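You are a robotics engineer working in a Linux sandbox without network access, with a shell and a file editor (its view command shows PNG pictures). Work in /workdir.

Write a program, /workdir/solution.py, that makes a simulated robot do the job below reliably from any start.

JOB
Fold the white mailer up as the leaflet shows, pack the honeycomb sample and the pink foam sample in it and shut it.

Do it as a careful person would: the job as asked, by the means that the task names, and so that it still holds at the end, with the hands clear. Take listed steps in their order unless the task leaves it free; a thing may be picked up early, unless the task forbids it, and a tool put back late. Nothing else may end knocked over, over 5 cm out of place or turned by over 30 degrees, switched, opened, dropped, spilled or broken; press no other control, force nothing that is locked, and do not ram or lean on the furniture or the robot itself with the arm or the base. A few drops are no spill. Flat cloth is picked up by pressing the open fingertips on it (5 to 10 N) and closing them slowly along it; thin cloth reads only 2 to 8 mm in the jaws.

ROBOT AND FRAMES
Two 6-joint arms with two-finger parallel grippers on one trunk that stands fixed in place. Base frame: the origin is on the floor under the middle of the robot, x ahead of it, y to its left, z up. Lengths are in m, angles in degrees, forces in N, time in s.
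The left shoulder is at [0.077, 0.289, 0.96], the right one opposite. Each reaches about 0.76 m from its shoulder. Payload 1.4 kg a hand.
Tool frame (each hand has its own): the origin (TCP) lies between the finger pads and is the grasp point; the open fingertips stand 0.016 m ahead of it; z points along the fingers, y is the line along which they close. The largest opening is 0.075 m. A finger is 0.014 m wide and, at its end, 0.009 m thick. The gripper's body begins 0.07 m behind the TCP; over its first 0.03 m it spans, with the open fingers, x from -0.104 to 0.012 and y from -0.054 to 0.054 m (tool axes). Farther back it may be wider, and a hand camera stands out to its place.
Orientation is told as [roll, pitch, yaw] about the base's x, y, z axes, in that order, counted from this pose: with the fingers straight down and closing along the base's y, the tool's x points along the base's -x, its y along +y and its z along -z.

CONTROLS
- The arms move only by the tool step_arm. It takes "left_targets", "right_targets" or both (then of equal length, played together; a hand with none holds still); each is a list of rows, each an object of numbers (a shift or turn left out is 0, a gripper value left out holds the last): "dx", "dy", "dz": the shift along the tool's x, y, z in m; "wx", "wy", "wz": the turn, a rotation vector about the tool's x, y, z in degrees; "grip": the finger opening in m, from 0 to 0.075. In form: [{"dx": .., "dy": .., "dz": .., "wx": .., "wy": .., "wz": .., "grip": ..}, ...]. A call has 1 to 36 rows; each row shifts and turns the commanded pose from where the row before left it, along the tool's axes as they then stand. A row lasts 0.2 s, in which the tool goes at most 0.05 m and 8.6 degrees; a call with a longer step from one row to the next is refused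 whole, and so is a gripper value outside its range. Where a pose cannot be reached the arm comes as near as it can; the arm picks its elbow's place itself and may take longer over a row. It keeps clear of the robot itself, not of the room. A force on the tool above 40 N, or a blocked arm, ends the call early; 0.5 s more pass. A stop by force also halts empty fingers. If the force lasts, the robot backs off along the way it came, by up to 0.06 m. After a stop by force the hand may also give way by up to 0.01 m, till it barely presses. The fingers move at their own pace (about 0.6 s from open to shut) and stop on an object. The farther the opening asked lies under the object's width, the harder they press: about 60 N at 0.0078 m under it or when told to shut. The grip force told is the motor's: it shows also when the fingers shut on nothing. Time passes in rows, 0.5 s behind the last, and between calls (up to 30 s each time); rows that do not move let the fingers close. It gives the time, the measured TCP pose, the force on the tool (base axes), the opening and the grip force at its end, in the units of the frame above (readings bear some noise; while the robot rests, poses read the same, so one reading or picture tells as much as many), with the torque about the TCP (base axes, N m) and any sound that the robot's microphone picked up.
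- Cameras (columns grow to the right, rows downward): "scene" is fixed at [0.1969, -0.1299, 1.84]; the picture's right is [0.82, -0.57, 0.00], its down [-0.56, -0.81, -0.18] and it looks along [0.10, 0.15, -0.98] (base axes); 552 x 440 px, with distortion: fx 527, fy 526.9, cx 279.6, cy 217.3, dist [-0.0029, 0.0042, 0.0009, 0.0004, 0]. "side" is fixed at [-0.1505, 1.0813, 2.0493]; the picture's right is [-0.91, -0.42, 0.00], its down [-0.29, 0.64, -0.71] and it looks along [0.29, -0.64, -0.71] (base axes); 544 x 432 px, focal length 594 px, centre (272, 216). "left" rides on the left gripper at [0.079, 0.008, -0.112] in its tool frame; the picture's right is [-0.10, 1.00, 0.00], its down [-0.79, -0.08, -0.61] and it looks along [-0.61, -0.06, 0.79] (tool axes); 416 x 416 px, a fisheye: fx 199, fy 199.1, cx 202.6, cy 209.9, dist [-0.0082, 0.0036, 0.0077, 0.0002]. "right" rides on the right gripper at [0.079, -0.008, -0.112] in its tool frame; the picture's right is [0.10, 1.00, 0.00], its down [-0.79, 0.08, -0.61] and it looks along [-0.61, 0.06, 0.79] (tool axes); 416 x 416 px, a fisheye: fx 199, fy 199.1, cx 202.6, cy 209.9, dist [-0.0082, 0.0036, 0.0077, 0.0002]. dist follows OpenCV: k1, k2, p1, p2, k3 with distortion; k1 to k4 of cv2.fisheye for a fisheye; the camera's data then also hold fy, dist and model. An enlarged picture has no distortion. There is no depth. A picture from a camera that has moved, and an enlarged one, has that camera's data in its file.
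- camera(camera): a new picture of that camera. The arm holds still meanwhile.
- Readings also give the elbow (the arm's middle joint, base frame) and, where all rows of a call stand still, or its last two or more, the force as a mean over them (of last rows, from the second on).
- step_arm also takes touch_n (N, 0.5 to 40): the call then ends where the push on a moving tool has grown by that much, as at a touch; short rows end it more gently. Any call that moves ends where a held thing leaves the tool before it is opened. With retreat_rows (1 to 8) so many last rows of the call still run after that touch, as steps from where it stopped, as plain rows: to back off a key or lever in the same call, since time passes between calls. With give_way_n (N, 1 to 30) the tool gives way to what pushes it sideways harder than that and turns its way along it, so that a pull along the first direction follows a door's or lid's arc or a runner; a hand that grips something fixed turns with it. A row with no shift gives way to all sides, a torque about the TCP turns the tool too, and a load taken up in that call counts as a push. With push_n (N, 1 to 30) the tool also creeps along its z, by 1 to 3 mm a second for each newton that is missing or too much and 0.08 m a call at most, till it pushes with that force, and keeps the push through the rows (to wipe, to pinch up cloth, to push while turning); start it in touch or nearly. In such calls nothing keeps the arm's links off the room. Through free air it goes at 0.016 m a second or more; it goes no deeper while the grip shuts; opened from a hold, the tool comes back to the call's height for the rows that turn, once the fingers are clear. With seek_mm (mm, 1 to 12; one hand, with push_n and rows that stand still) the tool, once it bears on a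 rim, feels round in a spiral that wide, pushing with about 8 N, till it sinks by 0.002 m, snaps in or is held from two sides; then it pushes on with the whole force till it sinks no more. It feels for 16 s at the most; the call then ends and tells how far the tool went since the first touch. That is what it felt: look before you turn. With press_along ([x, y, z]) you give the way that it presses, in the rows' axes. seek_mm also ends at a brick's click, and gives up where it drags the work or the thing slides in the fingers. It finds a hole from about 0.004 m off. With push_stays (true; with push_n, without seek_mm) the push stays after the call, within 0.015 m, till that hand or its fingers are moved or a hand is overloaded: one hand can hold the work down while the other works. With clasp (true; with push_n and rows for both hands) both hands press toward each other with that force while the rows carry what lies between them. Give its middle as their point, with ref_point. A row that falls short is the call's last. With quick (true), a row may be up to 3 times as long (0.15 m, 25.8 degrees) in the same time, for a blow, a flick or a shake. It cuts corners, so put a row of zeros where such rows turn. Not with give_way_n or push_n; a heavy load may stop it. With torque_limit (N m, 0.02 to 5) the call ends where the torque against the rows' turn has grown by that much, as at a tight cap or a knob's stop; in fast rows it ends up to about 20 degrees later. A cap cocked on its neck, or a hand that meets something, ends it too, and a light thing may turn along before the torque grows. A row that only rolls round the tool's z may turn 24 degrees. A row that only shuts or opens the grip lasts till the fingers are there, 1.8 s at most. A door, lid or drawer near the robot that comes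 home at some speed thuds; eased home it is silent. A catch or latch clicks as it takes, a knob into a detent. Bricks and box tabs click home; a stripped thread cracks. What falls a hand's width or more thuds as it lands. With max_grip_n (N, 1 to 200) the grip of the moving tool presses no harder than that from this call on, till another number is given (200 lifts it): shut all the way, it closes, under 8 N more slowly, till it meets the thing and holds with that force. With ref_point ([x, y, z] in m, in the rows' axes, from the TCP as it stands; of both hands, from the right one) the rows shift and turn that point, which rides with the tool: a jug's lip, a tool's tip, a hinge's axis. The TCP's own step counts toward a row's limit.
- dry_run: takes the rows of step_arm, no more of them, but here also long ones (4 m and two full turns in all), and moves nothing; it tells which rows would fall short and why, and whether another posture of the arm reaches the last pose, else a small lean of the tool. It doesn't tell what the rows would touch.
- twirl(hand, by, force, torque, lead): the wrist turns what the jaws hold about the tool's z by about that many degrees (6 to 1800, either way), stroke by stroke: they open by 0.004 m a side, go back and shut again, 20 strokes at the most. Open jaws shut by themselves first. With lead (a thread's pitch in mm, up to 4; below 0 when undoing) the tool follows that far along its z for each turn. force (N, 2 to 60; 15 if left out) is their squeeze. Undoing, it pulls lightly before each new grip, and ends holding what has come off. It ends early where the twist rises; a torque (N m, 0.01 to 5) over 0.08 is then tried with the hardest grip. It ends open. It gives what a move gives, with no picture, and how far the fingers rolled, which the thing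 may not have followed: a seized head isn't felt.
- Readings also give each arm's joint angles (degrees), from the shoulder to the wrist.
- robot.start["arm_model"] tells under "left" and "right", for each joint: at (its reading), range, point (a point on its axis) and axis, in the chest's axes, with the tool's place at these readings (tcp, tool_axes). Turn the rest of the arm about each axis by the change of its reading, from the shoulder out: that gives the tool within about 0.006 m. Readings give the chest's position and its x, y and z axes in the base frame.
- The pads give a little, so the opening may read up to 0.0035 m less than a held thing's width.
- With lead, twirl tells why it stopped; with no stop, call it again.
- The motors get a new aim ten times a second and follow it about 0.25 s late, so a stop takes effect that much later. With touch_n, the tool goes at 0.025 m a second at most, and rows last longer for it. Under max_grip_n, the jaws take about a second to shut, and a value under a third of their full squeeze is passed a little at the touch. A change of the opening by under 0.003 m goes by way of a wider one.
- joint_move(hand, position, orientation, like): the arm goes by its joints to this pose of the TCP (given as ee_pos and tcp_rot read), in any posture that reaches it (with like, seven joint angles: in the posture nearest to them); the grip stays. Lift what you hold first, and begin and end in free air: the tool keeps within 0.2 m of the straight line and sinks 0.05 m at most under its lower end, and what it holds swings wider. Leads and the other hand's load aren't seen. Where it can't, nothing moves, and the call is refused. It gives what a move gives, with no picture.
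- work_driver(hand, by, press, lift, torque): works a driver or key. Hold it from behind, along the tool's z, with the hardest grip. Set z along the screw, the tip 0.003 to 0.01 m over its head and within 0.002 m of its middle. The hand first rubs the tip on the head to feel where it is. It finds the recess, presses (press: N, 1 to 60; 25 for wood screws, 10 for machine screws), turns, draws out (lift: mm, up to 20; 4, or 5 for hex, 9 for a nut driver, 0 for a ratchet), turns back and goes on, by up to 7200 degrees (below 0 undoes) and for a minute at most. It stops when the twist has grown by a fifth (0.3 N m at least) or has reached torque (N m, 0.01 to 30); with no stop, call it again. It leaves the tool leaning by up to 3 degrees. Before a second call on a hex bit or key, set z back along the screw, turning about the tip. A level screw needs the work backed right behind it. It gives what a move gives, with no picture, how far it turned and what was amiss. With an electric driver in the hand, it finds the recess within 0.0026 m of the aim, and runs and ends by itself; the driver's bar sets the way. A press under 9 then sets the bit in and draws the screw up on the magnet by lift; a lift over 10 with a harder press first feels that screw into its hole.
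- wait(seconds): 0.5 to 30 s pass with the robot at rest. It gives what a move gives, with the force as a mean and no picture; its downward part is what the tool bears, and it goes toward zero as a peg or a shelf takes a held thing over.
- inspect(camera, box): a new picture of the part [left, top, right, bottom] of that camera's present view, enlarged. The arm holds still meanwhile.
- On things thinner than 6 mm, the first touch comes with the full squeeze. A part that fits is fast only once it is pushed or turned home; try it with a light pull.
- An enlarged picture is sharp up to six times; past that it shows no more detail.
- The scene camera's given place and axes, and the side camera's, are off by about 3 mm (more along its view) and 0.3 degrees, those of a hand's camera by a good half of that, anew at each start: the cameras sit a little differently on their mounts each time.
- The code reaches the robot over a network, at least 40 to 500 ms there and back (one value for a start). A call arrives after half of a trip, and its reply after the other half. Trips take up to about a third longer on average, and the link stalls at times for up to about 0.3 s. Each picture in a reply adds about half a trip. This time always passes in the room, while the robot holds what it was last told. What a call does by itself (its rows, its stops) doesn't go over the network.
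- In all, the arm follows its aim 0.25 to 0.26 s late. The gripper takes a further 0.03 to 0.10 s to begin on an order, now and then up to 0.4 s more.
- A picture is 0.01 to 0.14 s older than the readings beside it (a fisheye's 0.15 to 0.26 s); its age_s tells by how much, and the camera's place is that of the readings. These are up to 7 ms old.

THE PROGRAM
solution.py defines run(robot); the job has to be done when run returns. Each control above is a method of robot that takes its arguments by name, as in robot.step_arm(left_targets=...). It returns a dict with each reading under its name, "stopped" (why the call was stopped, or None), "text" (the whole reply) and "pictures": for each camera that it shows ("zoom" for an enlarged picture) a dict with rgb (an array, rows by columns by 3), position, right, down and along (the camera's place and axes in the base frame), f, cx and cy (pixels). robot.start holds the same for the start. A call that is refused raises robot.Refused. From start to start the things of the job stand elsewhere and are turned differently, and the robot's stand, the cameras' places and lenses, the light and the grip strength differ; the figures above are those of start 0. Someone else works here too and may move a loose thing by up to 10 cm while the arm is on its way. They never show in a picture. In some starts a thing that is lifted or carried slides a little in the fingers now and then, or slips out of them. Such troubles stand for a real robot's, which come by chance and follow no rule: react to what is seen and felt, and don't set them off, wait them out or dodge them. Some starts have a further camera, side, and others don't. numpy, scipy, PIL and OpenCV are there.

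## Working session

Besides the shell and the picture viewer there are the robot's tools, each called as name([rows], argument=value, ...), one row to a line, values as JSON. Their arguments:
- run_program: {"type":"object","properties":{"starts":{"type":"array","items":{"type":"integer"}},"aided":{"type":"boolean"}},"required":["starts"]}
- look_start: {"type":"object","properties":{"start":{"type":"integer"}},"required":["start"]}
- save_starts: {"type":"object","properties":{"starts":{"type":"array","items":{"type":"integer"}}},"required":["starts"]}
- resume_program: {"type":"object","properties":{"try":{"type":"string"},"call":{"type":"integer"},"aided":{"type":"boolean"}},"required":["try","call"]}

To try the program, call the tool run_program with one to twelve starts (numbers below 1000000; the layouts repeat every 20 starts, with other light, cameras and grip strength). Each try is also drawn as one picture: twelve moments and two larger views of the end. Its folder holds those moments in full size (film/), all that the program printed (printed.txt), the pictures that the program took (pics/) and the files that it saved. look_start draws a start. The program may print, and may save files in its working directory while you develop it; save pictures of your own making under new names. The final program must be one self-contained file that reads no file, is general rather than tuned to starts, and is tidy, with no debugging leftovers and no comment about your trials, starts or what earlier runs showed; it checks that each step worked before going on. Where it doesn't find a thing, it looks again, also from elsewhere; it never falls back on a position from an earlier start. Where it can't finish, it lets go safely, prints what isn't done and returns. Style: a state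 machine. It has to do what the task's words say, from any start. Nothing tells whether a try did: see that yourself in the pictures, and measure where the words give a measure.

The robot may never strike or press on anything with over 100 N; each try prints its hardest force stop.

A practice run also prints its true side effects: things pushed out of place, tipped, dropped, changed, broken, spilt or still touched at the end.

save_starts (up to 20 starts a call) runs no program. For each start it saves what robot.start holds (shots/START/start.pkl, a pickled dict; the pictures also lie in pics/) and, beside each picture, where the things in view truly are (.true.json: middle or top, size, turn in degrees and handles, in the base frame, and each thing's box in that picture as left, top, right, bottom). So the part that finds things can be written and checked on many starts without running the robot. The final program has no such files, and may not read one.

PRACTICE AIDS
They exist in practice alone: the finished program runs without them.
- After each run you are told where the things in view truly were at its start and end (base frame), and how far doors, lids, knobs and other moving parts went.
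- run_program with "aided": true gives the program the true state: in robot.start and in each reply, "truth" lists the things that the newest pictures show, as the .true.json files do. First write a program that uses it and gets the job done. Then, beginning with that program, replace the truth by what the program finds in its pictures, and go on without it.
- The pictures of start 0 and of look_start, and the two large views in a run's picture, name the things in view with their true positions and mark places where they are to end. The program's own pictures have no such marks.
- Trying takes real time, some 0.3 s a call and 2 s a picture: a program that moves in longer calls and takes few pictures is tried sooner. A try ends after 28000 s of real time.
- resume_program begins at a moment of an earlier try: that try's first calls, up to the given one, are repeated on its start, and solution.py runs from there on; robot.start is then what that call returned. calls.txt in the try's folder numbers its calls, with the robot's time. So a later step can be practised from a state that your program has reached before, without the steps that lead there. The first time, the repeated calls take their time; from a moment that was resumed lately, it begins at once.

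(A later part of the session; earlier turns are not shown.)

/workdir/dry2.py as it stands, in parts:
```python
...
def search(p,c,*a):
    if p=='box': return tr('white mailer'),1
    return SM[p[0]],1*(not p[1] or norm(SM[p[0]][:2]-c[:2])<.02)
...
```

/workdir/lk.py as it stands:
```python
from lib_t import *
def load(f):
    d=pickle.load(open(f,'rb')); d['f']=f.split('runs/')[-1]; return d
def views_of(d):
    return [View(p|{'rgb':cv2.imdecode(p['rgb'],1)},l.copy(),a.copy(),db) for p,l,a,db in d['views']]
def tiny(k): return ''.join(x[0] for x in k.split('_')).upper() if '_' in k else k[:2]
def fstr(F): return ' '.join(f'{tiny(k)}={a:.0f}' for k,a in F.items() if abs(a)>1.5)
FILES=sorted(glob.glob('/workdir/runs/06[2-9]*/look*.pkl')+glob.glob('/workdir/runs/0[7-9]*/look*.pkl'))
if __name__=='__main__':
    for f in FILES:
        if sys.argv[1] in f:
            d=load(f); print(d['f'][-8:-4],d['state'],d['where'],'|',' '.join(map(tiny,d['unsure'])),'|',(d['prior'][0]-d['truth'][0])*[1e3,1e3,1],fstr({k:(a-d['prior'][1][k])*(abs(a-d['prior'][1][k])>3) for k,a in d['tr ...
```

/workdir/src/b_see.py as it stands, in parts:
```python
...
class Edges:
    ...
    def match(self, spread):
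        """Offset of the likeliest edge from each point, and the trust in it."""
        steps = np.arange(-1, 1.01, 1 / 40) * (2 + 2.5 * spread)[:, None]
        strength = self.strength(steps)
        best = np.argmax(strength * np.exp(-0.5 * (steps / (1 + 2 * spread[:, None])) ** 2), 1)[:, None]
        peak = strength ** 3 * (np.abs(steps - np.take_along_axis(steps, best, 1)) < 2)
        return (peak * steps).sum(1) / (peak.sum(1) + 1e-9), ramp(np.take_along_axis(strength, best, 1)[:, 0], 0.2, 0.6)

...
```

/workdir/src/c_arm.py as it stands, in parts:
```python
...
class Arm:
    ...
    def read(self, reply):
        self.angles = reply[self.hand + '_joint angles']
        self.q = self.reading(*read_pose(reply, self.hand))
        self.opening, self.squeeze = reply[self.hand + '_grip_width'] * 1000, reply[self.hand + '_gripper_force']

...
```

```bash
cd /workdir && ls runs/064_start13/ | tr '\n' ' ' | cut -c1-1500; cat sh2.py; ls runs/064_start13/pics | tail -30 | tr '\n' ' '
```

```text
0_survey.ck 104_lift_back.ck 114_tip_blank.ck 137_fold_front.ck 157_fold_back.ck 188_fold_ears_left.ck 215_fold_ears_right.ck 264_fold_side_left.ck 28_make_room_honeycomb.ck 311_fold_side_right.ck 31_make_room_foam.ck 34_place_blank.ck 355_check_packed_honeycomb.ck 363_pack_foam.ck 384_check_packed_foam.ck 392_fold_tuck.ck 423_fold_tuck.ck 43_place_blank.ck 468_fold_wing_right.ck 517_fold_wing_left.ck 587_shut_lid.ck 651_shut_lid.ck 700_shut_lid.ck 81_lift_back.ck 8_calibrate_rough.ck calls.txt film film.png log.txt look0043.pkl look0087.pkl look0104.pkl look0114.pkl look0137.pkl look0145.pkl look0157.pkl look0172.pkl look0188.pkl look0199.pkl look0215.pkl look0226.pkl look0241.pkl look0264.pkl look0274.pkl look0288.pkl look0311.pkl look0325.pkl look0332.pkl look0363.pkl look0392.pkl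 look0402.pkl look0423.pkl look0434.pkl look0468.pkl look0479.pkl look0517.pkl look0529.pkl look0587.pkl look0600.pkl look0651.pkl look0663.pkl look0700.pkl pics printed.txt solution.py 
from lk import *
def draw(im,view,m,col=(255,0,0),sc=1):
    sh=Shape(m); vis=sh.cast(view.lens,sh.points)>-0.004
    for p in view.project(sh.points[vis]): cv2.circle(im,tuple(np.clip(p*sc+(sc-1)/2,-1e4,1e4).round().astype(int).tolist()),1,col,-1)
def row(d,h=400,over=True):
    out=[]
    for v in views_of(d):
        im=v.picture['rgb']; sc=h/im.shape[0]; im=cv2.resize(im,None,fx=sc,fy=sc,interpolation=cv2.INTER_AREA if sc<1 else cv2.INTER_CUBIC)
        if over: draw(im,v,Mailer(*d['truth'][:2]),sc=sc)
        out.append(cv2.resize(im,(h,h)) if im.shape[1]!=h else im)
    im=np.hstack(out); cv2.putText(im,d['f'][4:]+' '+d['state']+' '+d['where'],(3,14),0,.45,(255,255,0),1); return im
if __name__=='__main__':
    run,*ns=sys.argv[1:]
    rows=[row(load(f),330,False) for f in FILES if run+'/' in f and int(f[-8:-4]) in map(int,ns)]
    if len(rows)%2: rows.append(rows[0]*0)
    cv2.imwrite('v/a.png',np.vstack([np.hstack(rows[i:i+2]) for i in range(0,len(rows),2)])[...,::-1])
640_left.json 640_left.png 641_right.json 641_right.png 642_zoom.json 642_zoom.png 654_left.json 654_left.png 655_right.json 655_right.png 656_zoom.json 656_zoom.png 706_left.json 706_left.png 707_right.json 707_right.png 708_zoom.json 708_zoom.png 718_left.json 718_left.png 719_right.json 719_right.png 720_zoom.json 720_zoom.png 756_left.json 756_left.png 757_right.json 757_right.png 758_zoom.json 758_zoom.png 
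```

```bash
cd /workdir && python sh2.py 064_start13 587 600 651 700 && echo ok
```

```text
ok
```

View /workdir/v/a.png

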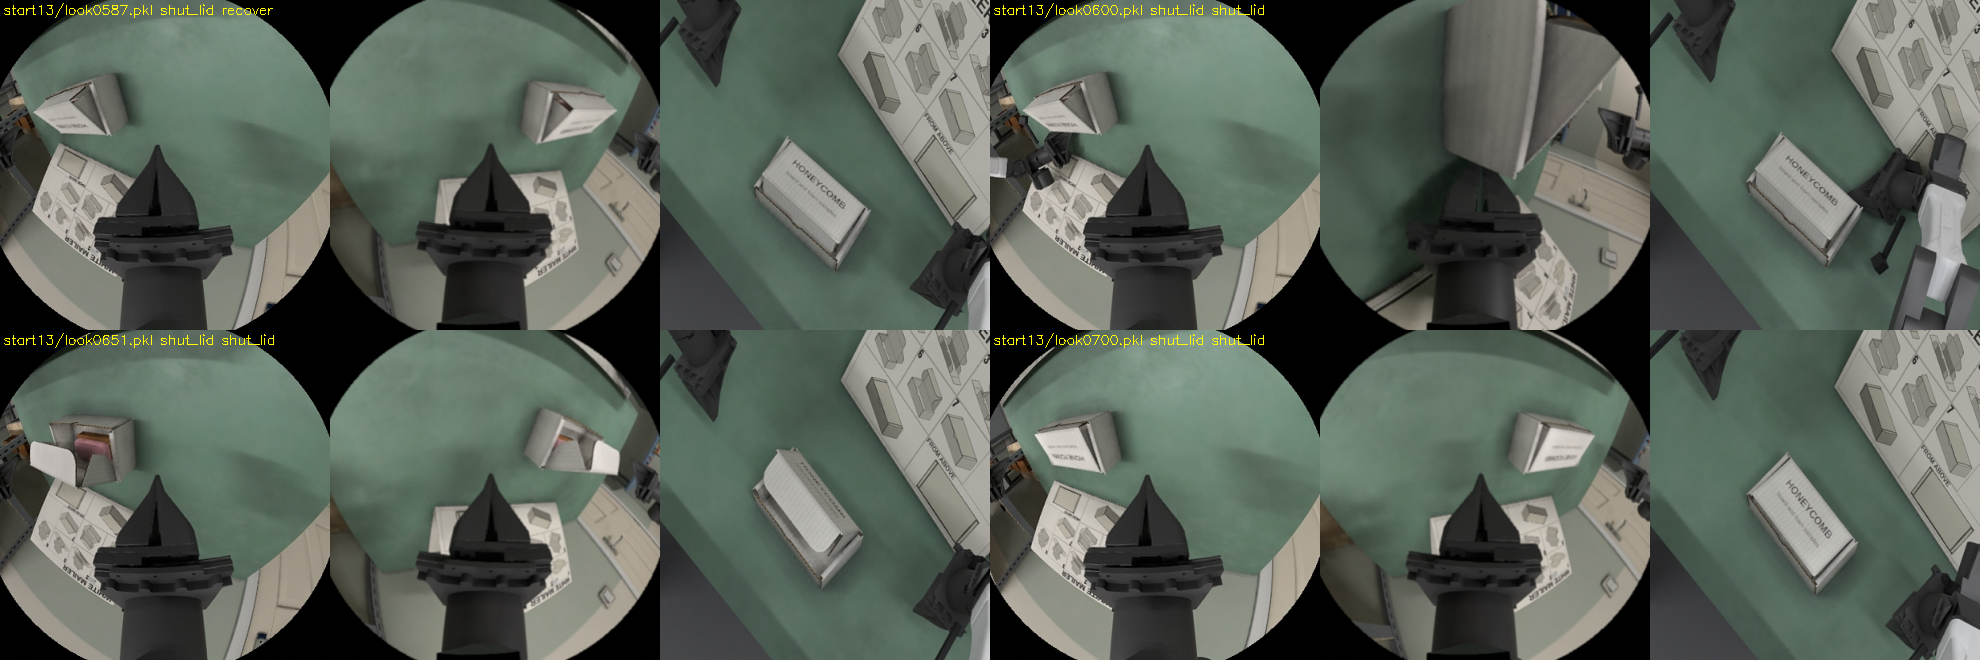

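```bash
cd /workdir && W=150 ./lg '064_start13' 'shut_lid' | grep -v search | sed -E 's/ (RW|LW)=[0-9-]+//g' | tail -38; W=150 ./lg '064_start4' 'shut_lid' | grep -v search | sed -E 's/ (RW|LW)=[0-9-]+//g' | tail -16;  W=150 ./lg '064_start1' 'shut_lid' | grep -v search | sed -E 's/ (RW|LW)=[0-9-]+//g' | tail -36 | head -14
```

```text
  ERR [-0.1 -1.1 -0. ]
663 LOOK [380.6 139.1 -91.6] fr=86 ba=85 li=38 tu=81
664 shut_lid l[-168 2 216] e[2 2 1] r0 f0 g0.0/44 ba=86 li=36 fr=87 tu=82 | [-1.1 -1.8] 0.1
665 shut_lid l[54 -24 142] e[2 -1 1] r1 f1 g39.8/0 ba=86 li=36 fr=87 tu=82 | [-1.1 -1.8] 0.1
667 follow l[53 -16 133] e[1 2 1] r0 f1 g39.8/0 ba=86 li=42 fr=87 tu=82 | [-0.7 0.3] 0.5
668 follow l[52 -16 130] e[0 1 1] r0 f2 g39.8/1 ba=86 li=42 fr=87 tu=84 | [-0.7 0.4] 0.5
669 follow l[51 -14 125] e[-1 1 -2] r0 f2 g39.8/1 ba=86 li=44 fr=87 tu=91 | [-1.1 0.7] 0.3
670 follow l[51 -11 124] e[-1 1 0] r0 f3 g40.3/0 ba=86 li=44 fr=87 tu=95 | [-1. 0.5] 0.4
671 follow l[51 -5 122] e[-1 4 1] r1 f4 g40.3/0 ba=86 li=44 fr=87 tu=103 ba=2 | [-1.1 0.4] 0.2
672 follow l[51 -3 119] e[-1 4 0] r0 f4 g40.3/0 ba=86 li=44 fr=87 tu=110 ba=2 | [-1.1 0.5] 0.2
673 follow l[51 1 117] e[-1 4 -1] r1 f5 g40.3/1 ba=86 li=44 fr=87 tu=117 ba=3 | [-1. -0.3] 0.3
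674 follow l[51 -3 110] e[-1 3 -5] r0 f5 g40.3/0 ba=86 li=46 fr=87 tu=116 ba=2 | [-1.7 1.1] -0.5
675 follow l[51 -4 111] e[-1 3 -3] r0 f3 g40.3/0 ba=86 li=46 fr=87 tu=115 ba=3 | [-1.7 0.5] -0.3
676 follow l[51 -7 107] e[-1 7 3] r1 f3 g33.1/1 ba=86 li=49 fr=87 tu=121 | [-1.3 1.8] -0.1
677 follow l[52 -8 107] e[0 6 3] r1 f2 g33.1/1 ba=86 li=49 fr=87 tu=121 | [-1.3 1.6] -0.2
678 follow l[52 -8 107] e[0 5 2] r1 f1 g33.2/1 ba=86 li=49 fr=87 tu=120 | [-1.3 1.5] -0.1
679 follow l[52 -9 106] e[0 5 2] r1 f1 g33.2/2 ba=86 li=49 fr=87 tu=120 | [-1.3 1.5] -0.1
680 follow l[55 -16 99] e[3 1 2] r0 f1 g33.1/1 ba=86 li=58 fr=87 tu=114 | [0.8 1.3] 0.1
681 follow l[55 -19 92] e[3 2 5] r1 f1 g33.1/1 ba=86 li=63 fr=87 tu=113 | [0.9 1.3] 0.1
682 follow l[55 -19 91] e[3 2 4] r1 f1 g33.2/1 ba=86 li=64 fr=87 tu=113 | [0.9 1.2] 0.1
683 follow l[55 -24 82] e[3 1 3] r1 f1 g33.2/2 ba=86 li=71 fr=87 tu=108 | [0.8 1.4] 0.0
684 follow l[55 -26 74] e[3 1 3] r1 f1 g33.4/2 ba=86 li=78 fr=87 tu=104 | [0.9 1.3] 0.0
685 shut_lid l[55 -28 77] e[3 4 1] r1 f3 g33.2/0 ba=87 li=78 fr=87 tu=95 | [0.9 0.7] 0.1
686 shut_lid l[54 -37 76] e[2 10 4] r2 f3 g60.1/1 ba=87 li=76 fr=86 tu=96 | [0.6 0.7] -0.2
687 shut_lid l[52 -47 60] e[0 1 -3] r0 f4 g60.0/0 ba=91 li=85 fr=86 tu=94 | [-0.7 -2.7] -0.6
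688 shut_lid l[50 -52 50] e[-2 -4 -3] r1 f5 g60.0/0 ba=91 li=91 fr=86 tu=88 | [-2. -6.5] -1.7
689 shut_lid l[50 -52 49] e[-2 -4 -1] r1 f8 g60.0/0 ba=91 li=91 fr=86 tu=88 | [-2. -6.5] -1.7
690 shut_lid l[49 -52 48] e[-3 -5 -1] r1 f12 g60.1/1 ba=91 li=91 fr=86 tu=88 | [-2. -6.5] -1.7
691 shut_lid l[50 -42 52] e[-2 -8 -1] r1 f12 g33.2/6 ba=91 li=92 fr=89 tu=88 | [-1.7 -3.8] -0.6
692 waited ba=91 li=92 fr=89 tu=88 | [-1.7 -3.6] -0.7
693 shut_lid l[50 -44 49] e[-2 -1 -1] r1 f12 g50.7/1 ba=91 li=92 fr=89 tu=88 | [-2.4 1.6] -0.2
694 shut_lid l[51 -40 112] e[-1 3 -1] r1 f0 g50.3/0 ba=91 li=80 fr=89 tu=98 | [-2.2 1.8] -0.2
695 shut_lid r[160 86 70] e[1 3 0] r0 f0 g0.1/39 ba=91 li=80 fr=89 tu=98 | [-2.2 1.8] -0.2
696 home l[-232 -9 131] e[-2 1 1] r0 f0 g0.0/28 r[230 -9 130] e[0 1 0] r0 f0 g0.1/39 ba=91 li=80 fr=89 tu=98 | [-2.1 1.9] -0.2
   track 0.024 0.87
  ERR [-0.3 -0.4  0.1] tu=-7
700 LOOK [384.1 140.7 -91.8] fr=89 ba=90 li=81 tu=91
===== 700 shut_lid t=1664
679 shut_lid l[55 -26 80] e[3 6 4] r2 f3 g33.2/5 fr=91 ba=91 li=66 tu=125 | [2. -3.6] 0.2
680 shut_lid l[55 -36 76] e[3 11 4] r3 f3 g61.1/1 fr=90 ba=91 li=68 tu=105 | [2. -3.1] -0.1
681 shut_lid l[54 -42 63] e[2 6 0] r1 f4 g60.5/0 fr=90 ba=91 li=80 tu=99 | [1.5 -5. ] -0.2
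682 shut_lid l[53 -44 54] e[1 3 0] r0 f5 g60.8/1 fr=89 ba=91 li=86 tu=93 | [0.8 -6.5] -0.6
683 shut_lid l[53 -45 49] e[1 3 -1] r1 f8 g60.8/1 fr=89 ba=91 li=91 tu=88 | [0.2 -6.9] -0.5
684 shut_lid l[52 -46 48] e[0 2 -1] r1 f12 g60.9/2 fr=89 ba=91 li=91 tu=88 | [0.2 -6.9] -0.5
685 shut_lid l[53 -43 52] e[1 -8 -1] r1 f12 g33.5/6 fr=89 ba=91 li=92 tu=88 | [0.4 -4.1] 0.5
686 waited fr=89 ba=91 li=92 tu=88 | [0.2 -3.9] 0.5
687 shut_lid l[52 -45 49] e[0 -2 -1] r1 f12 g50.5/1 fr=89 ba=91 li=92 tu=88 | [-0.3 1.3] 0.4
688 shut_lid l[52 -42 112] e[0 1 -1] r0 f0 g50.5/0 fr=89 ba=91 li=85 tu=94 | [-0.4 1.2] 0.4
689 shut_lid r[160 86 71] e[1 1 1] r0 f0 g0.4/36 fr=89 ba=91 li=85 tu=94 | [-0.4 1.2] 0.4
690 home l[-231 -9 130] e[-1 1 0] r0 f0 g0.0/40 r[231 -9 129] e[1 1 -1] r0 f0 g0.4/36 fr=89 ba=91 li=85 tu=94 | [-0.4 1.3] 0.4
   track 0.024 0.84
  ERR [0.4 0.6 0. ] tu=-5
694 LOOK [387.7 119.  -84.4] fr=89 ba=90 li=85 tu=90
===== 694 shut_lid t=1481
593 shut_lid l[48 -50 49] e[-4 -2 -1] r1 f8 g59.9/1 fr=89 ba=91 li=91 tu=88 | [-4.9 -8. ] -1.7
594 shut_lid l[48 -50 48] e[-4 -2 -1] r1 f12 g60.0/1 fr=89 ba=91 li=91 tu=88 | [-4.9 -8. ] -1.7
595 shut_lid l[48 -44 52] e[-4 -10 -1] r2 f12 g33.7/7 fr=89 ba=91 li=92 tu=88 | [-4.5 -5.8] -1.0
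596 waited fr=89 ba=91 li=92 tu=88 | [-4.4 -5.6] -0.8
597 shut_lid l[47 -46 49] e[-5 -3 -1] r2 f12 g50.6/1 fr=89 ba=90 li=92 tu=87 | [-5.2 -0.5] -0.6
598 shut_lid l[50 -41 112] e[-2 2 -1] r1 f0 g50.4/0 fr=89 ba=90 li=92 tu=88 | [-5.3 -0.7] -0.5
599 shut_lid r[160 86 69] e[1 2 -1] r0 f0 g0.1/41 fr=89 ba=90 li=92 tu=88 | [-5.3 -0.7] -0.5
600 home l[-232 -8 130] e[-2 2 0] r0 f0 g0.1/42 r[230 -8 130] e[0 2 0] r0 f0 g0.1/40 fr=89 ba=90 li=92 tu=88 | [-5.1 -0.6] -0.5
   track 0.024 0.8
  ERR [ 0.8 -1.   0. ] li=-7
604 LOOK [385.8 116.2 -85.4] fr=89 ba=90 li=85 tu=90
===== 604 shut_lid t=1518
607 shut_lid r[57 73 10] e[-3 -2 -3] r0 f0 g0.1/40 fr=89 ba=90 li=92 tu=88 | [-1.2 -0.7] -0.0
610 shut_lid r[61 60 9] e[1 -1 -1] r0 f0 g0.1/40 fr=89 ba=90 li=92 tu=88 | [-1.3 -1.5] -0.3
```

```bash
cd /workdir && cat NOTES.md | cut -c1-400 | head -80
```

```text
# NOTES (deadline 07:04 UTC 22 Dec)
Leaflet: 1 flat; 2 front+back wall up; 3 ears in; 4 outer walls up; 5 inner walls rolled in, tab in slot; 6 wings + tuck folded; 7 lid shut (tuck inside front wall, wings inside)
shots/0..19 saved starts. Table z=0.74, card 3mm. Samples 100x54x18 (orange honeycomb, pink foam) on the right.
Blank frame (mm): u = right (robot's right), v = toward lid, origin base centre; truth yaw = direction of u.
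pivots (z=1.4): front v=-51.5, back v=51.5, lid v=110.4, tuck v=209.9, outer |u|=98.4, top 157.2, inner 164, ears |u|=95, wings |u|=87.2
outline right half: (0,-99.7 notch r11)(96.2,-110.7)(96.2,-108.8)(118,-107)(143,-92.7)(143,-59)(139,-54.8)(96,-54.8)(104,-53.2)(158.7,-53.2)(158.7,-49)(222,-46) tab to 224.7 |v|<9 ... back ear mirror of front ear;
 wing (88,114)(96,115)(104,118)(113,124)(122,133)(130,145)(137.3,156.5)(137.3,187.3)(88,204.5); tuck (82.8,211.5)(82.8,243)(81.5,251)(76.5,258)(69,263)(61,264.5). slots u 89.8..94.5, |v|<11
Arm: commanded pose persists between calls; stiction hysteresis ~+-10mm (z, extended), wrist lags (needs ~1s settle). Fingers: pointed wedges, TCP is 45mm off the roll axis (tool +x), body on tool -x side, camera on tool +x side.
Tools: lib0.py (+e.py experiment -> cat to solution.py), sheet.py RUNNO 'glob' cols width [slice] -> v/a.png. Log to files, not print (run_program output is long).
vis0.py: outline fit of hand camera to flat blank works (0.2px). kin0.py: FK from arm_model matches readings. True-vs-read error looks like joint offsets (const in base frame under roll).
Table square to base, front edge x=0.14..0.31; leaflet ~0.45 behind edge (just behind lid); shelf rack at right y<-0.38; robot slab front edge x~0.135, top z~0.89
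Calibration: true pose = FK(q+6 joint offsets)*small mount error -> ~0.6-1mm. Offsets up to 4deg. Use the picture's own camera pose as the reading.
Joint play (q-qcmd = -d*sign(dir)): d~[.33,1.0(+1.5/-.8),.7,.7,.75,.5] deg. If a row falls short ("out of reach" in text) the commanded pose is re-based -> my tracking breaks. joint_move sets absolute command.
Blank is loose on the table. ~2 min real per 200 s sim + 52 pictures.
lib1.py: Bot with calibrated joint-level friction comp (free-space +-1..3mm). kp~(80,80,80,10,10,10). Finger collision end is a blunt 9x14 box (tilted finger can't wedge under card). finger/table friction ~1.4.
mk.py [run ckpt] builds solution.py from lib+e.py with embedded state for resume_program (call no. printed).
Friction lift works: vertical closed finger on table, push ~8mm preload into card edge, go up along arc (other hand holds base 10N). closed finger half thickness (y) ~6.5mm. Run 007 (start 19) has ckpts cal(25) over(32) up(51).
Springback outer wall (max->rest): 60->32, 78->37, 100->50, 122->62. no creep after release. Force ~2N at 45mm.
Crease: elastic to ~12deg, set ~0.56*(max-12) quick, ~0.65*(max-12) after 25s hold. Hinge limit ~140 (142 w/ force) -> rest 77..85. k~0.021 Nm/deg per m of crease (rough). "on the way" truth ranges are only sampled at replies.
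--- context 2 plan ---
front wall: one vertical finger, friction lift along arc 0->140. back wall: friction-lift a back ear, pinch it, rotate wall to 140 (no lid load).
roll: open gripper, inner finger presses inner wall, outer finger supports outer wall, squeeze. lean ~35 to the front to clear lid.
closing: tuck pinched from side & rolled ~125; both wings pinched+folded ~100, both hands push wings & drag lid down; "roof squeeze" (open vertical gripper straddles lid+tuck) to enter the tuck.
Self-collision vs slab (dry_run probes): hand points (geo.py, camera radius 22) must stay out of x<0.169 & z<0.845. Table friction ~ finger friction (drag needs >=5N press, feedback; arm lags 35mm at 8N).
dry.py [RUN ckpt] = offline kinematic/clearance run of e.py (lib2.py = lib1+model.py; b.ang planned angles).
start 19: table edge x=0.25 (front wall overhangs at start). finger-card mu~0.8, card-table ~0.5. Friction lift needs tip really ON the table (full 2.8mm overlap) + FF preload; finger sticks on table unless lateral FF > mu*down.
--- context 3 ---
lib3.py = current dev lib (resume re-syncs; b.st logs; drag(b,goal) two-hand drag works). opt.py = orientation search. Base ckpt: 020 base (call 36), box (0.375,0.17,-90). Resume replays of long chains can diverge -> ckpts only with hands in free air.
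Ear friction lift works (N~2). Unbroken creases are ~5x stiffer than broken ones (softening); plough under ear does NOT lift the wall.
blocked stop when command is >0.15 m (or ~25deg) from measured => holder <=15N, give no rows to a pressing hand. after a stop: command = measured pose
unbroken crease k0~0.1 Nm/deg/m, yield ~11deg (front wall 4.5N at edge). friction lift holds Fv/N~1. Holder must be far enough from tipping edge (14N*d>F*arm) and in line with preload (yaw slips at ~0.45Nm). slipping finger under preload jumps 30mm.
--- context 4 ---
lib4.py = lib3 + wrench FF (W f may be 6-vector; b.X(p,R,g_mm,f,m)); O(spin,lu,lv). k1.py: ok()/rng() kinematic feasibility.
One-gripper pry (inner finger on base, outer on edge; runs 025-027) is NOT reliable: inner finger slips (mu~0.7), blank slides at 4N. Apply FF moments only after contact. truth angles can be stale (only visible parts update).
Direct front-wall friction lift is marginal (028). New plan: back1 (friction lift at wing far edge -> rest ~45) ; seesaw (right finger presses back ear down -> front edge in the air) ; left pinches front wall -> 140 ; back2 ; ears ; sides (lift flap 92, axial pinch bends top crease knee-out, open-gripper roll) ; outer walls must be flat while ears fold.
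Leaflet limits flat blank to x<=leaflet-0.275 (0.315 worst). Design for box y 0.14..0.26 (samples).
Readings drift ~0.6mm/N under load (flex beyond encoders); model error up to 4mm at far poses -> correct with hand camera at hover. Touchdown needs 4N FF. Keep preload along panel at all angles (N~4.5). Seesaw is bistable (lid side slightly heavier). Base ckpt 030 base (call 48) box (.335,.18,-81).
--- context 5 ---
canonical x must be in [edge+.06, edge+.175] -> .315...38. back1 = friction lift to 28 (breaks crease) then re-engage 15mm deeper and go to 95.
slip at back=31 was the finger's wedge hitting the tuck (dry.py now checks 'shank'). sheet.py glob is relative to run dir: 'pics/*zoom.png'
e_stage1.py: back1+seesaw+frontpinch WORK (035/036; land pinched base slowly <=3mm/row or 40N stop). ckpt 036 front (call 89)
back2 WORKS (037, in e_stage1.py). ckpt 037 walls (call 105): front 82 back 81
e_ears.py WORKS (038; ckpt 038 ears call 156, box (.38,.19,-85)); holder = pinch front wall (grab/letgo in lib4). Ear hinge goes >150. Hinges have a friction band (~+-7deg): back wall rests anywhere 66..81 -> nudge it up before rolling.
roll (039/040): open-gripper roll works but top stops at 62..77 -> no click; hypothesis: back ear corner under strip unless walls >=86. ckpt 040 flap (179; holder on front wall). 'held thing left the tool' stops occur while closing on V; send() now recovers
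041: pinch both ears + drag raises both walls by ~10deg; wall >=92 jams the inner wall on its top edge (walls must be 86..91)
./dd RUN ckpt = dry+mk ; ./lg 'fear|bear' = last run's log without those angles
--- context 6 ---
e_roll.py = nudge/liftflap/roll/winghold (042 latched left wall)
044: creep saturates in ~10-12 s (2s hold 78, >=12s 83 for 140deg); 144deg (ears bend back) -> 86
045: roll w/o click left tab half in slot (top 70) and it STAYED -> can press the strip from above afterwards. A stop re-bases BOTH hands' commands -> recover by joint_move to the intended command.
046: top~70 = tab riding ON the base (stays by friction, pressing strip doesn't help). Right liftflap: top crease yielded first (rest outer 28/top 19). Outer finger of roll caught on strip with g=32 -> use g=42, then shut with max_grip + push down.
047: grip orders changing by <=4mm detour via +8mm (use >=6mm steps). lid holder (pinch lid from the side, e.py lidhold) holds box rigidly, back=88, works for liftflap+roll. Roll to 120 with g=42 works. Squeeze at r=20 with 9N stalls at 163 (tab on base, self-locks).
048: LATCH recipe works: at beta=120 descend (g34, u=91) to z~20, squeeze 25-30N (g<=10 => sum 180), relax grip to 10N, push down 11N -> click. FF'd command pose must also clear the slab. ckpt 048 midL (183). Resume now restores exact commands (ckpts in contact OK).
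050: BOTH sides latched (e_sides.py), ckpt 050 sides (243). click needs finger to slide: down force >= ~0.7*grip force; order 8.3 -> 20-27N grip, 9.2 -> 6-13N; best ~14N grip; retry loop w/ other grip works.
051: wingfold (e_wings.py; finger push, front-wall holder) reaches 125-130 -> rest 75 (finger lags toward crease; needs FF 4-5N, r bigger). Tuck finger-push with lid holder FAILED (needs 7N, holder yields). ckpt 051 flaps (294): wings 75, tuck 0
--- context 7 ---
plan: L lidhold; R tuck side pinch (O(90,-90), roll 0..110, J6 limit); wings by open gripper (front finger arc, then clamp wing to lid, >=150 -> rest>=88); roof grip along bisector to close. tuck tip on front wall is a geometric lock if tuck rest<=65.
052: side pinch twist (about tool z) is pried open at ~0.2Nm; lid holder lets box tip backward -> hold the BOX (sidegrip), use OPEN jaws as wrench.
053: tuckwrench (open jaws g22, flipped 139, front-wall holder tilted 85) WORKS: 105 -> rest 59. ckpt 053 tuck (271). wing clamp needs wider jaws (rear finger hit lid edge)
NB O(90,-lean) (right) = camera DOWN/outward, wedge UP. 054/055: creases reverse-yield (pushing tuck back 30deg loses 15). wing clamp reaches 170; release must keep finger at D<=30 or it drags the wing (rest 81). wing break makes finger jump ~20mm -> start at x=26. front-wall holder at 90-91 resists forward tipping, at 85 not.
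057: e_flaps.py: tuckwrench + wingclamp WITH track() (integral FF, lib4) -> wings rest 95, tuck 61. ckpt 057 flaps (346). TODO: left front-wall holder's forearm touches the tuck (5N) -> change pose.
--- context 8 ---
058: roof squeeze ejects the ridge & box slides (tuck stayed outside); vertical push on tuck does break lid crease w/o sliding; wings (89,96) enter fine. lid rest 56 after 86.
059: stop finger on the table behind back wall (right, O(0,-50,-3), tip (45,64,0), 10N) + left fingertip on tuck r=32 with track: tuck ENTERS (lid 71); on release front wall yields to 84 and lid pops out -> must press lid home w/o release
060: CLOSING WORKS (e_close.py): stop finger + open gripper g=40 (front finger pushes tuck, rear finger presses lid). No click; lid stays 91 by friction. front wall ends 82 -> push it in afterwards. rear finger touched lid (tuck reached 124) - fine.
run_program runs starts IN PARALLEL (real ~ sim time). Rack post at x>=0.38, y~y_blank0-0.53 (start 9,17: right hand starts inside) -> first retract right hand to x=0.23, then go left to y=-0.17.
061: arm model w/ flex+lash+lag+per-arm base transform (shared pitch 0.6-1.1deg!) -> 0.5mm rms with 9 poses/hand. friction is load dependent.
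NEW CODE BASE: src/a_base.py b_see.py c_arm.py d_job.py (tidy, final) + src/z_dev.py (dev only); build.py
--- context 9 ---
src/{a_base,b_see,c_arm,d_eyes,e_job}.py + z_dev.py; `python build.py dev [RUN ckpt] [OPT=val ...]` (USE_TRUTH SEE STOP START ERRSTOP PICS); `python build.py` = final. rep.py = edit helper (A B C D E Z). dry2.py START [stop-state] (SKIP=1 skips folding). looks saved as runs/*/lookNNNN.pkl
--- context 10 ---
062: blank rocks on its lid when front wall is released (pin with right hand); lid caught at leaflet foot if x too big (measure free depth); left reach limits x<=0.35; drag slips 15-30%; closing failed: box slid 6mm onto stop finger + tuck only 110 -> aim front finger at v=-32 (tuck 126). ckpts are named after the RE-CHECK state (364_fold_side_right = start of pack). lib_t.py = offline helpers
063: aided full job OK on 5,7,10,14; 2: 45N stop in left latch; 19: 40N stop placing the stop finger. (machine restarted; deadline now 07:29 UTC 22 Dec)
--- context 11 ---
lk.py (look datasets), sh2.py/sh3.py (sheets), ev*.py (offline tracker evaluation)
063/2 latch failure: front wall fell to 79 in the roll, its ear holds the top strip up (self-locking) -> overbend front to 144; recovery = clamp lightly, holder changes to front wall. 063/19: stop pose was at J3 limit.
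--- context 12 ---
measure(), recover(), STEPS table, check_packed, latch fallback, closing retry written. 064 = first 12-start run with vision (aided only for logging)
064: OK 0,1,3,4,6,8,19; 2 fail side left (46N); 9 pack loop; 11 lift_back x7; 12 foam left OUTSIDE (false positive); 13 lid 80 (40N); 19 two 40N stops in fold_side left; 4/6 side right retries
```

```bash
cd /workdir && cat > /tmp/a.py <<'E'
import glob,re
for f in sorted(glob.glob('runs/06[2-4]*/log.txt')):
    t=open(f).read()
    if 'shut_lid' not in t: continue
    s=t[t.index(re.search(r'===== \d+ shut_lid',t).group(0)):]
    rows=[dict((k,int(v)) for k,v in re.findall(r' (li|tu|fr|LW|RW)=(-?\d+)',l)) for l in s.split('\n') if re.match(r'\d+ (follow|shut_lid|home|waited)',l)]
    rows=[r for r in rows if 'tu' in r]
    ent=[r['tu'] for r in rows if 50<=r.get('li',0)<=62]
    print(f[5:-8],'tu0',rows[0]['tu'],'max',max(r['tu'] for r in rows),'entry',ent[:4],'end',rows[-1])
E
python /tmp/a.py
```

```text
062_start10 tu0 54 max 113 entry [108, 106, 102, 102] end {'fr': 91, 'li': 53, 'LW': 95, 'tu': 59, 'RW': 96}
063_start10 tu0 58 max 130 entry [115, 114, 114, 114] end {'fr': 89, 'li': 91, 'LW': 96, 'tu': 89, 'RW': 95}
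063_start14 tu0 50 max 130 entry [117, 116, 116, 116] end {'fr': 89, 'RW': 96, 'li': 91, 'LW': 96, 'tu': 89}
063_start19 tu0 53 max 53 entry [] end {'fr': 91, 'LW': 95, 'RW': 96, 'tu': 53}
063_start5 tu0 53 max 134 entry [126] end {'LW': 94, 'li': 89, 'fr': 89, 'tu': 91, 'RW': 96}
063_start7 tu0 55 max 138 entry [133] end {'LW': 95, 'li': 87, 'tu': 91, 'RW': 95, 'fr': 89}
064_start0 tu0 52 max 130 entry [120, 119, 119, 119] end {'fr': 89, 'li': 91, 'RW': 95, 'LW': 96, 'tu': 89}
064_start1 tu0 55 max 129 entry [116] end {'fr': 89, 'RW': 93, 'li': 92, 'LW': 96, 'tu': 87}
064_start12 tu0 52 max 133 entry [130] end {'fr': 89, 'li': 91, 'RW': 95, 'LW': 95, 'tu': 88}
064_start13 tu0 58 max 144 entry [136, 136, 140, 104] end {'li': 80, 'RW': 93, 'fr': 89, 'tu': 98, 'LW': 95}
064_start19 tu0 53 max 134 entry [130, 130, 126] end {'fr': 89, 'li': 89, 'LW': 96, 'RW': 96, 'tu': 91}
064_start3 tu0 53 max 129 entry [122] end {'fr': 89, 'li': 91, 'LW': 96, 'RW': 96, 'tu': 89}
064_start4 tu0 54 max 133 entry [132, 129] end {'fr': 89, 'RW': 94, 'LW': 95, 'li': 85, 'tu': 94}
064_start6 tu0 52 max 135 entry [129] end {'fr': 89, 'LW': 92, 'li': 89, 'tu': 90, 'RW': 96}
064_start8 tu0 51 max 135 entry [134, 134, 131] end {'fr': 89, 'li': 88, 'LW': 96, 'RW': 95, 'tu': 91}
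```

```bash
cd /workdir && ALL=1 W=220 ./lg '064_start4' 'fold_side right' 'pack honey' | grep -v search | sed -E 's/ (LBE|LFE|LO|LT|LI|LW)=[0-9-]+//g' | cut -c1-165 | head -75
```

```text
===== 264 fold_side right t=650
265 hold_for_sid l[-94 -45 92] e[1 -1 0] r0 f0 g40.0/0 fr=86 RFE=82 ba=90 RBE=81 | [-0.5 -0.7] 0.1
266 hold_for_sid l[-93 -12 29] e[2 -1 -1] r0 f0 g40.0/0 fr=86 RFE=82 ba=90 RBE=81 | [-0.5 -0.8] 0.0
267 hold_for_sid l[-93 -9 30] e[2 2 0] r1 f0 g8.4/52 fr=86 RFE=82 ba=90 RBE=81 | [2.4 1.3] -0.2
268 hold_for_sid l[-93 -11 28] e[2 0 -2] r1 f8 g8.4/52 fr=86 RFE=82 ba=90 RBE=81 | [2.2 0.2] -0.3
   track 0.024 0.54
  ERR [ 0.5 -0.   0.1]
272 LOOK [387.7 183.9 -85.1] fr=86 ba=89 li=2 RFE=83 RBE=82 RI=2
273 meet_edge r[234 -24 14] e[0 -2 -2] r1 f0 g0.2/40 fr=86 RFE=82 ba=90 RBE=81 | [-0.2 -0.6] -0.3
274 meet_edge r[233 -22 5] e[-1 0 0] r0 f0 g0.2/40 fr=86 RFE=82 ba=90 RBE=81 | [-0.2 -0.6] -0.3
275 meet_edge r[234 -22 -2] e[0 0 -1] r0 f4 g0.2/40 fr=86 RFE=82 ba=90 RBE=81 | [-0.2 -0.6] -0.3
276 meet_edge r[228 -21 -1] e[-4 1 1] r0 f5 g0.2/40 fr=86 RFE=82 ba=90 RBE=81 | [-0.2 -0.6] -0.3
277 meet_edge r[225 -21 -1] e[-1 0 0] r0 f5 g0.2/40 fr=86 RFE=82 ba=90 RBE=81 | [-0.2 -0.6] -0.3
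278 meet_edge r[225 -21 -1] e[2 0 0] r0 f5 g0.2/40 fr=86 RFE=82 ba=90 RBE=81 | [-0.3 -0.6] -0.3
279 lift_by_edge r[99 -22 114] e[1 -1 -7] r1 f3 g0.2/40 fr=86 RFE=88 RO=82 RT=16 ba=90 RI=8 RBE=81 | [-0.5 -0.5] -0.3
280 lift_by_edge r[194 -22 78] e[0 -1 -1] r0 f0 g0.2/40 fr=86 RFE=83 RO=39 RT=8 ba=90 RBE=81 | [-0.5 -0.6] -0.4
281 lift_side_fl r[216 -21 85] e[0 0 -2] r0 f0 g0.2/40 fr=86 RFE=83 RO=37 RT=8 ba=89 RBE=81 | [-0.5 -0.6] -0.4
   track 0.024 0.48
  ERR [ 0.6  0.5 -0.2] RI=4
285 LOOK [387.7 184.9 -85.6] fr=85 ba=89 RFE=82 RBE=81 RO=36 RT=6 RI=6
286 roll_inner_w r[116 -9 91] e[2 1 -1] r0 f0 g0.2/40 fr=86 RFE=88 RO=77 RT=11 ba=89 RI=4 RBE=88 | [-1. -0.2] 0.5
287 roll_inner_w r[89 -9 49] e[-6 1 -2] r2 f4 g42.5/1 fr=86 RFE=90 RO=88 RT=98 ba=89 RI=21 RBE=89 | [-1.1 -0.2] 0.5
288 waited fr=86 RFE=89 RO=88 RT=98 ba=89 RI=21 RBE=89 | [-1.1 -0.2] 0.5
289 fold_side r[83 -5 26] e[-8 6 2] r2 f2 g34.3/0 fr=86 RFE=89 RO=89 RT=98 ba=89 RI=48 RBE=89 | [-0.3 -0.4] 0.3
290 latch r[83 -7 30] e[-12 5 6] r3 f0 g33.9/0 fr=86 RFE=89 RO=89 RT=98 ba=89 RI=46 RBE=89 | [-0.2 -0.5] 0.2
291 latch r[92 -8 31] e[-3 4 7] r1 f0 g8.7/40 fr=86 RFE=90 RO=90 RT=69 ba=89 RI=111 RBE=90 | [-1. -0.1] 0.4
292 latch r[93 -8 30] e[-2 4 8] r1 f5 g8.7/40 fr=86 RFE=90 RO=90 RT=69 ba=89 RI=111 RBE=90 | [-1. -0.1] 0.5
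293 latch r[93 -8 29] e[-2 4 9] r1 f9 g8.7/40 fr=86 RFE=90 RO=90 RT=69 ba=89 RI=111 RBE=90 | [-1. -0.1] 0.5
294 latch r[93 -8 28] e[-2 4 10] r1 f13 g8.6/40 fr=86 RFE=90 RO=90 RT=69 ba=89 RI=111 RBE=90 | [-1. -0.1] 0.5
295 latch r[94 -8 27] e[-1 4 13] r1 f15 g8.6/41 fr=86 RFE=90 RO=90 RT=69 ba=89 RI=111 RBE=90 | [-1. -0.3] 0.6
296 latch r[93 -7 31] e[-2 5 12] r1 f3 g8.6/40 fr=86 RFE=90 RO=90 RT=69 ba=89 RI=111 RBE=90 | [-1. -0.1] 0.5
297 latch r[89 -7 32] e[-6 5 12] r2 f0 g21.8/1 fr=86 RFE=89 RO=88 RT=71 ba=89 RI=92 RBE=89 | [-1.1 -0.2] 0.5
298 latch r[89 -7 32] e[-6 4 8] r2 f0 g21.8/0 fr=86 RFE=89 RO=88 RT=71 ba=89 RI=91 RBE=89 | [-1. -0.2] 0.5
299 latch r[91 -8 33] e[-4 4 9] r1 f0 g10.5/8 fr=86 RFE=89 RO=90 RT=70 ba=89 RI=106 RBE=89 | [-1.1 -0.1] 0.5
300 latch r[92 -8 30] e[-3 4 8] r1 f5 g10.5/8 fr=86 RFE=89 RO=90 RT=70 ba=89 RI=106 RBE=90 | [-1. -0.1] 0.5
301 latch r[93 -7 24] e[-2 5 4] r1 f9 g10.6/9 fr=86 RFE=89 RO=90 RT=70 ba=89 RI=107 RBE=90 | [-1. -0.1] 0.5
302 latch r[93 -6 15] e[-2 6 -3] r1 f13 g11.0/8 fr=86 RFE=90 RO=90 RT=70 ba=89 RI=108 RBE=90 | [-1. -0.1] 0.5
303 latch r[94 -6 5] e[-2 7 -10] r1 f15 g10.3/7 fr=86 RFE=90 RO=90 RT=70 ba=89 RI=109 RBE=90 | [-1. -0.1] 0.5
304 latch r[94 -6 11] e[-1 7 -8] r1 f3 g10.2/5 fr=86 RFE=90 RO=90 RT=69 ba=89 RI=109 RBE=90 | [-0.3 -1.2] 0.2
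305 latch r[96 -10 20] e[1 2 0] r0 f0 g22.4/0 fr=86 RFE=90 RO=90 RT=70 ba=89 RI=109 RBE=90 | [0.2 -0.7] 0.2
306 latch r[97 -11 21] e[2 1 -3] r1 f0 g22.4/0 fr=86 RFE=90 RO=90 RT=70 ba=89 RI=109 RBE=90 | [0.2 -0.7] 0.2
   ! 307 ['stopped in row 5 (right hand): the held thing left the tool; the commanded pose is now the measured one']
310 fold_side r[96 -11 23] e[1 1 -1] r0 f0 g9.7/7 fr=86 RFE=90 RO=90 RT=69 ba=89 RI=110 RBE=90 | [3.3 -1.3] 0.1
311 let_go l[-89 6 40] e[7 20 10] r4 f0 g39.6/0 fr=86 RFE=90 RO=90 RT=70 ba=89 RI=110 RBE=90 | [3.7 -0.5] -0.1
312 let_go l[-92 -25 108] e[4 21 17] r6 f0 g39.7/0 fr=86 RFE=90 RO=90 RT=70 ba=89 RI=110 RBE=90 | [3.7 -0.5] -0.1
313 home l[-227 4 145] e[3 14 15] r6 f0 g0.1/40 fr=86 RFE=90 RO=90 RT=70 ba=89 RI=110 RBE=90 | [3.4 -0.4] -0.2
314 pinch_front l[-77 -40 107] e[6 19 14] r6 f0 g39.8/0 fr=86 RFE=90 RO=90 RT=70 ba=89 RI=110 RBE=90 | [3. -0.2] -0.0
317 pinch_front l[-52 -27 66] e[-2 28 34] r6 f0 g40.1/0 fr=91 RFE=90 RO=90 RT=71 ba=89 RI=109 RBE=90 | [12.2 2.8] -0.8
318 pinch_front l[-43 -26 63] e[7 26 31] r6 f0 g0.0/37 fr=91 RFE=90 RO=90 RT=71 ba=89 RI=109 RBE=90 | [22.6 15.6] -5.3
TROUBLE the front wall is not in the jaws
322 back_off l[-78 -33 127] e[1 0 0] r0 f0 g0.0/37 fr=91 RFE=90 RO=90 RT=70 ba=89 RI=109 RBE=90 | [22.8 16.1] -5.4
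323 back_off l[-230 -33 220] e[0 1 0] r0 f0 g0.0/37 fr=91 RFE=90 RO=90 RT=70 ba=89 RI=109 RBE=90 | [22.8 16.2] -5.5
324 home l[-230 -10 129] e[0 0 -1] r0 f0 g0.0/37 fr=91 RFE=90 RO=90 RT=70 ba=89 RI=109 RBE=90 | [22.8 16.2] -5.4
325 back_off r[108 -36 91] e[-1 1 1] r0 f0 g34.9/0 fr=91 RFE=90 RO=90 RT=70 ba=89 RI=109 RBE=90 | [22.9 16.2] -5.5
326 back_off r[230 -37 217] e[0 0 -3] r1 f0 g34.9/0 fr=91 RFE=90 RO=90 RT=70 ba=89 RI=109 RBE=90 | [22.8 16.1] -5.4
327 home r[229 -13 127] e[-1 -3 -3] r1 f0 g0.0/40 fr=91 RFE=90 RO=90 RT=70 ba=89 RI=109 RBE=90 | [22.7 16.1] -5.4
328 recover l[-229 -10 129] e[1 0 -1] r0 f0 g0.0/37 r[229 -13 126] e[-1 -2 -4] r1 f0 g0.0/40 fr=91 RFE=90 RO=90 RT=70 ba=89 RI=109 RBE=90 | [22.7 16.1] -5.4
   track 0.024 0.68
  ERR [ 0.6 -0.5  0.1] RFE=-9 RT=-10 RI=-30 RBE=-10
332 LOOK [406.  162.9 -90.9] fr=91 ba=88 RFE=81 RBE=80 RO=89 RT=60 RI=79
===== 332 fold_side right t=788
335 pinch_front l[-83 -51 93] e[0 0 0] r0 f0 g31.9/0 fr=91 RFE=90 RO=90 RT=70 ba=89 RI=109 RBE=90 | [-0.4 -0.5] -0.1
336 pinch_front l[-50 -51 32] e[0 0 0] r0 f0 g31.9/0 fr=91 RFE=90 RO=90 RT=70 ba=89 RI=109 RBE=90 | [-0.4 -0.5] -0.1
337 pinch_front l[-50 -51 32] e[0 0 0] r0 f0 g2.4/52 fr=91 RFE=90 RO=90 RT=70 ba=89 RI=109 RBE=90 | [-0.8 -0.3] 0.2
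338 hold_front l[-49 -48 32] e[1 4 0] r1 f1 g2.4/52 fr=91 RFE=90 RO=90 RT=70 ba=89 RI=109 RBE=90 | [2.1 2.5] -0.5
341 hold_front l[-50 -50 31] e[0 2 0] r0 f9 g2.4/52 fr=91 RFE=90 RO=90 RT=70 ba=89 RI=109 RBE=90 | [0.2 1.3] 0.0
342 home r[231 -11 127] e[1 -1 -3] r1 f0 g0.0/40 fr=91 RFE=90 RO=90 RT=70 ba=89 RI=108 RBE=90 | [0.2 1.2] -0.0
   track 0.024 0.41
  ERR [1.1 0.4 0.3] RFE=-9 RT=-10 RI=-29 RBE=-10
346 LOOK [382.3 190.6 -84.7] fr=90 ba=88 RFE=80 RBE=79 RO=89 RT=60 RI=79
347 let_go l[-50 -53 32] e[0 0 0] r0 f0 g30.2/0 fr=91 RFE=90 RO=90 RT=70 ba=89 RI=108 RBE=90 | [0.3 -0.5] -0.3
348 let_go l[-81 -53 94] e[2 1 0] r0 f0 g30.2/0 fr=91 RFE=90 RO=90 RT=70 ba=89 RI=108 RBE=90 | [0.4 -0.4] -0.2
349 home l[-231 -9 130] e[-1 1 0] r0 f0 g0.1/36 fr=91 RFE=90 RO=90 RT=70 ba=89 RI=108 RBE=90 | [0.4 -0.3] -0.2
   track 0.024 0.67
  ERR [-0.4  0.   0. ] RFE=-10 RT=-12 RI=-29 RBE=-10
```

```bash
cd /workdir && sed -n '305,313p' runs/064_start4/calls.txt | cut -c1-420; grep -h joint_move runs/064_*/calls.txt | grep -i -E "stop|refus|short" | cut -c1-300 | head; head -3 runs/064_start4/calls.txt | cut -c1-300
```

```text
305 739.7 s step_arm
306 740.9 s step_arm
307 742.5 s step_arm
308 743.7 s joint_move
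309 744.5 s joint_move
310 746.3 s step_arm
311 748.5 s step_arm
312 750.3 s step_arm
313 753.4 s step_arm
1 0.8 s joint_move
2 1.6 s joint_move
3 2.8 s step_arm
```

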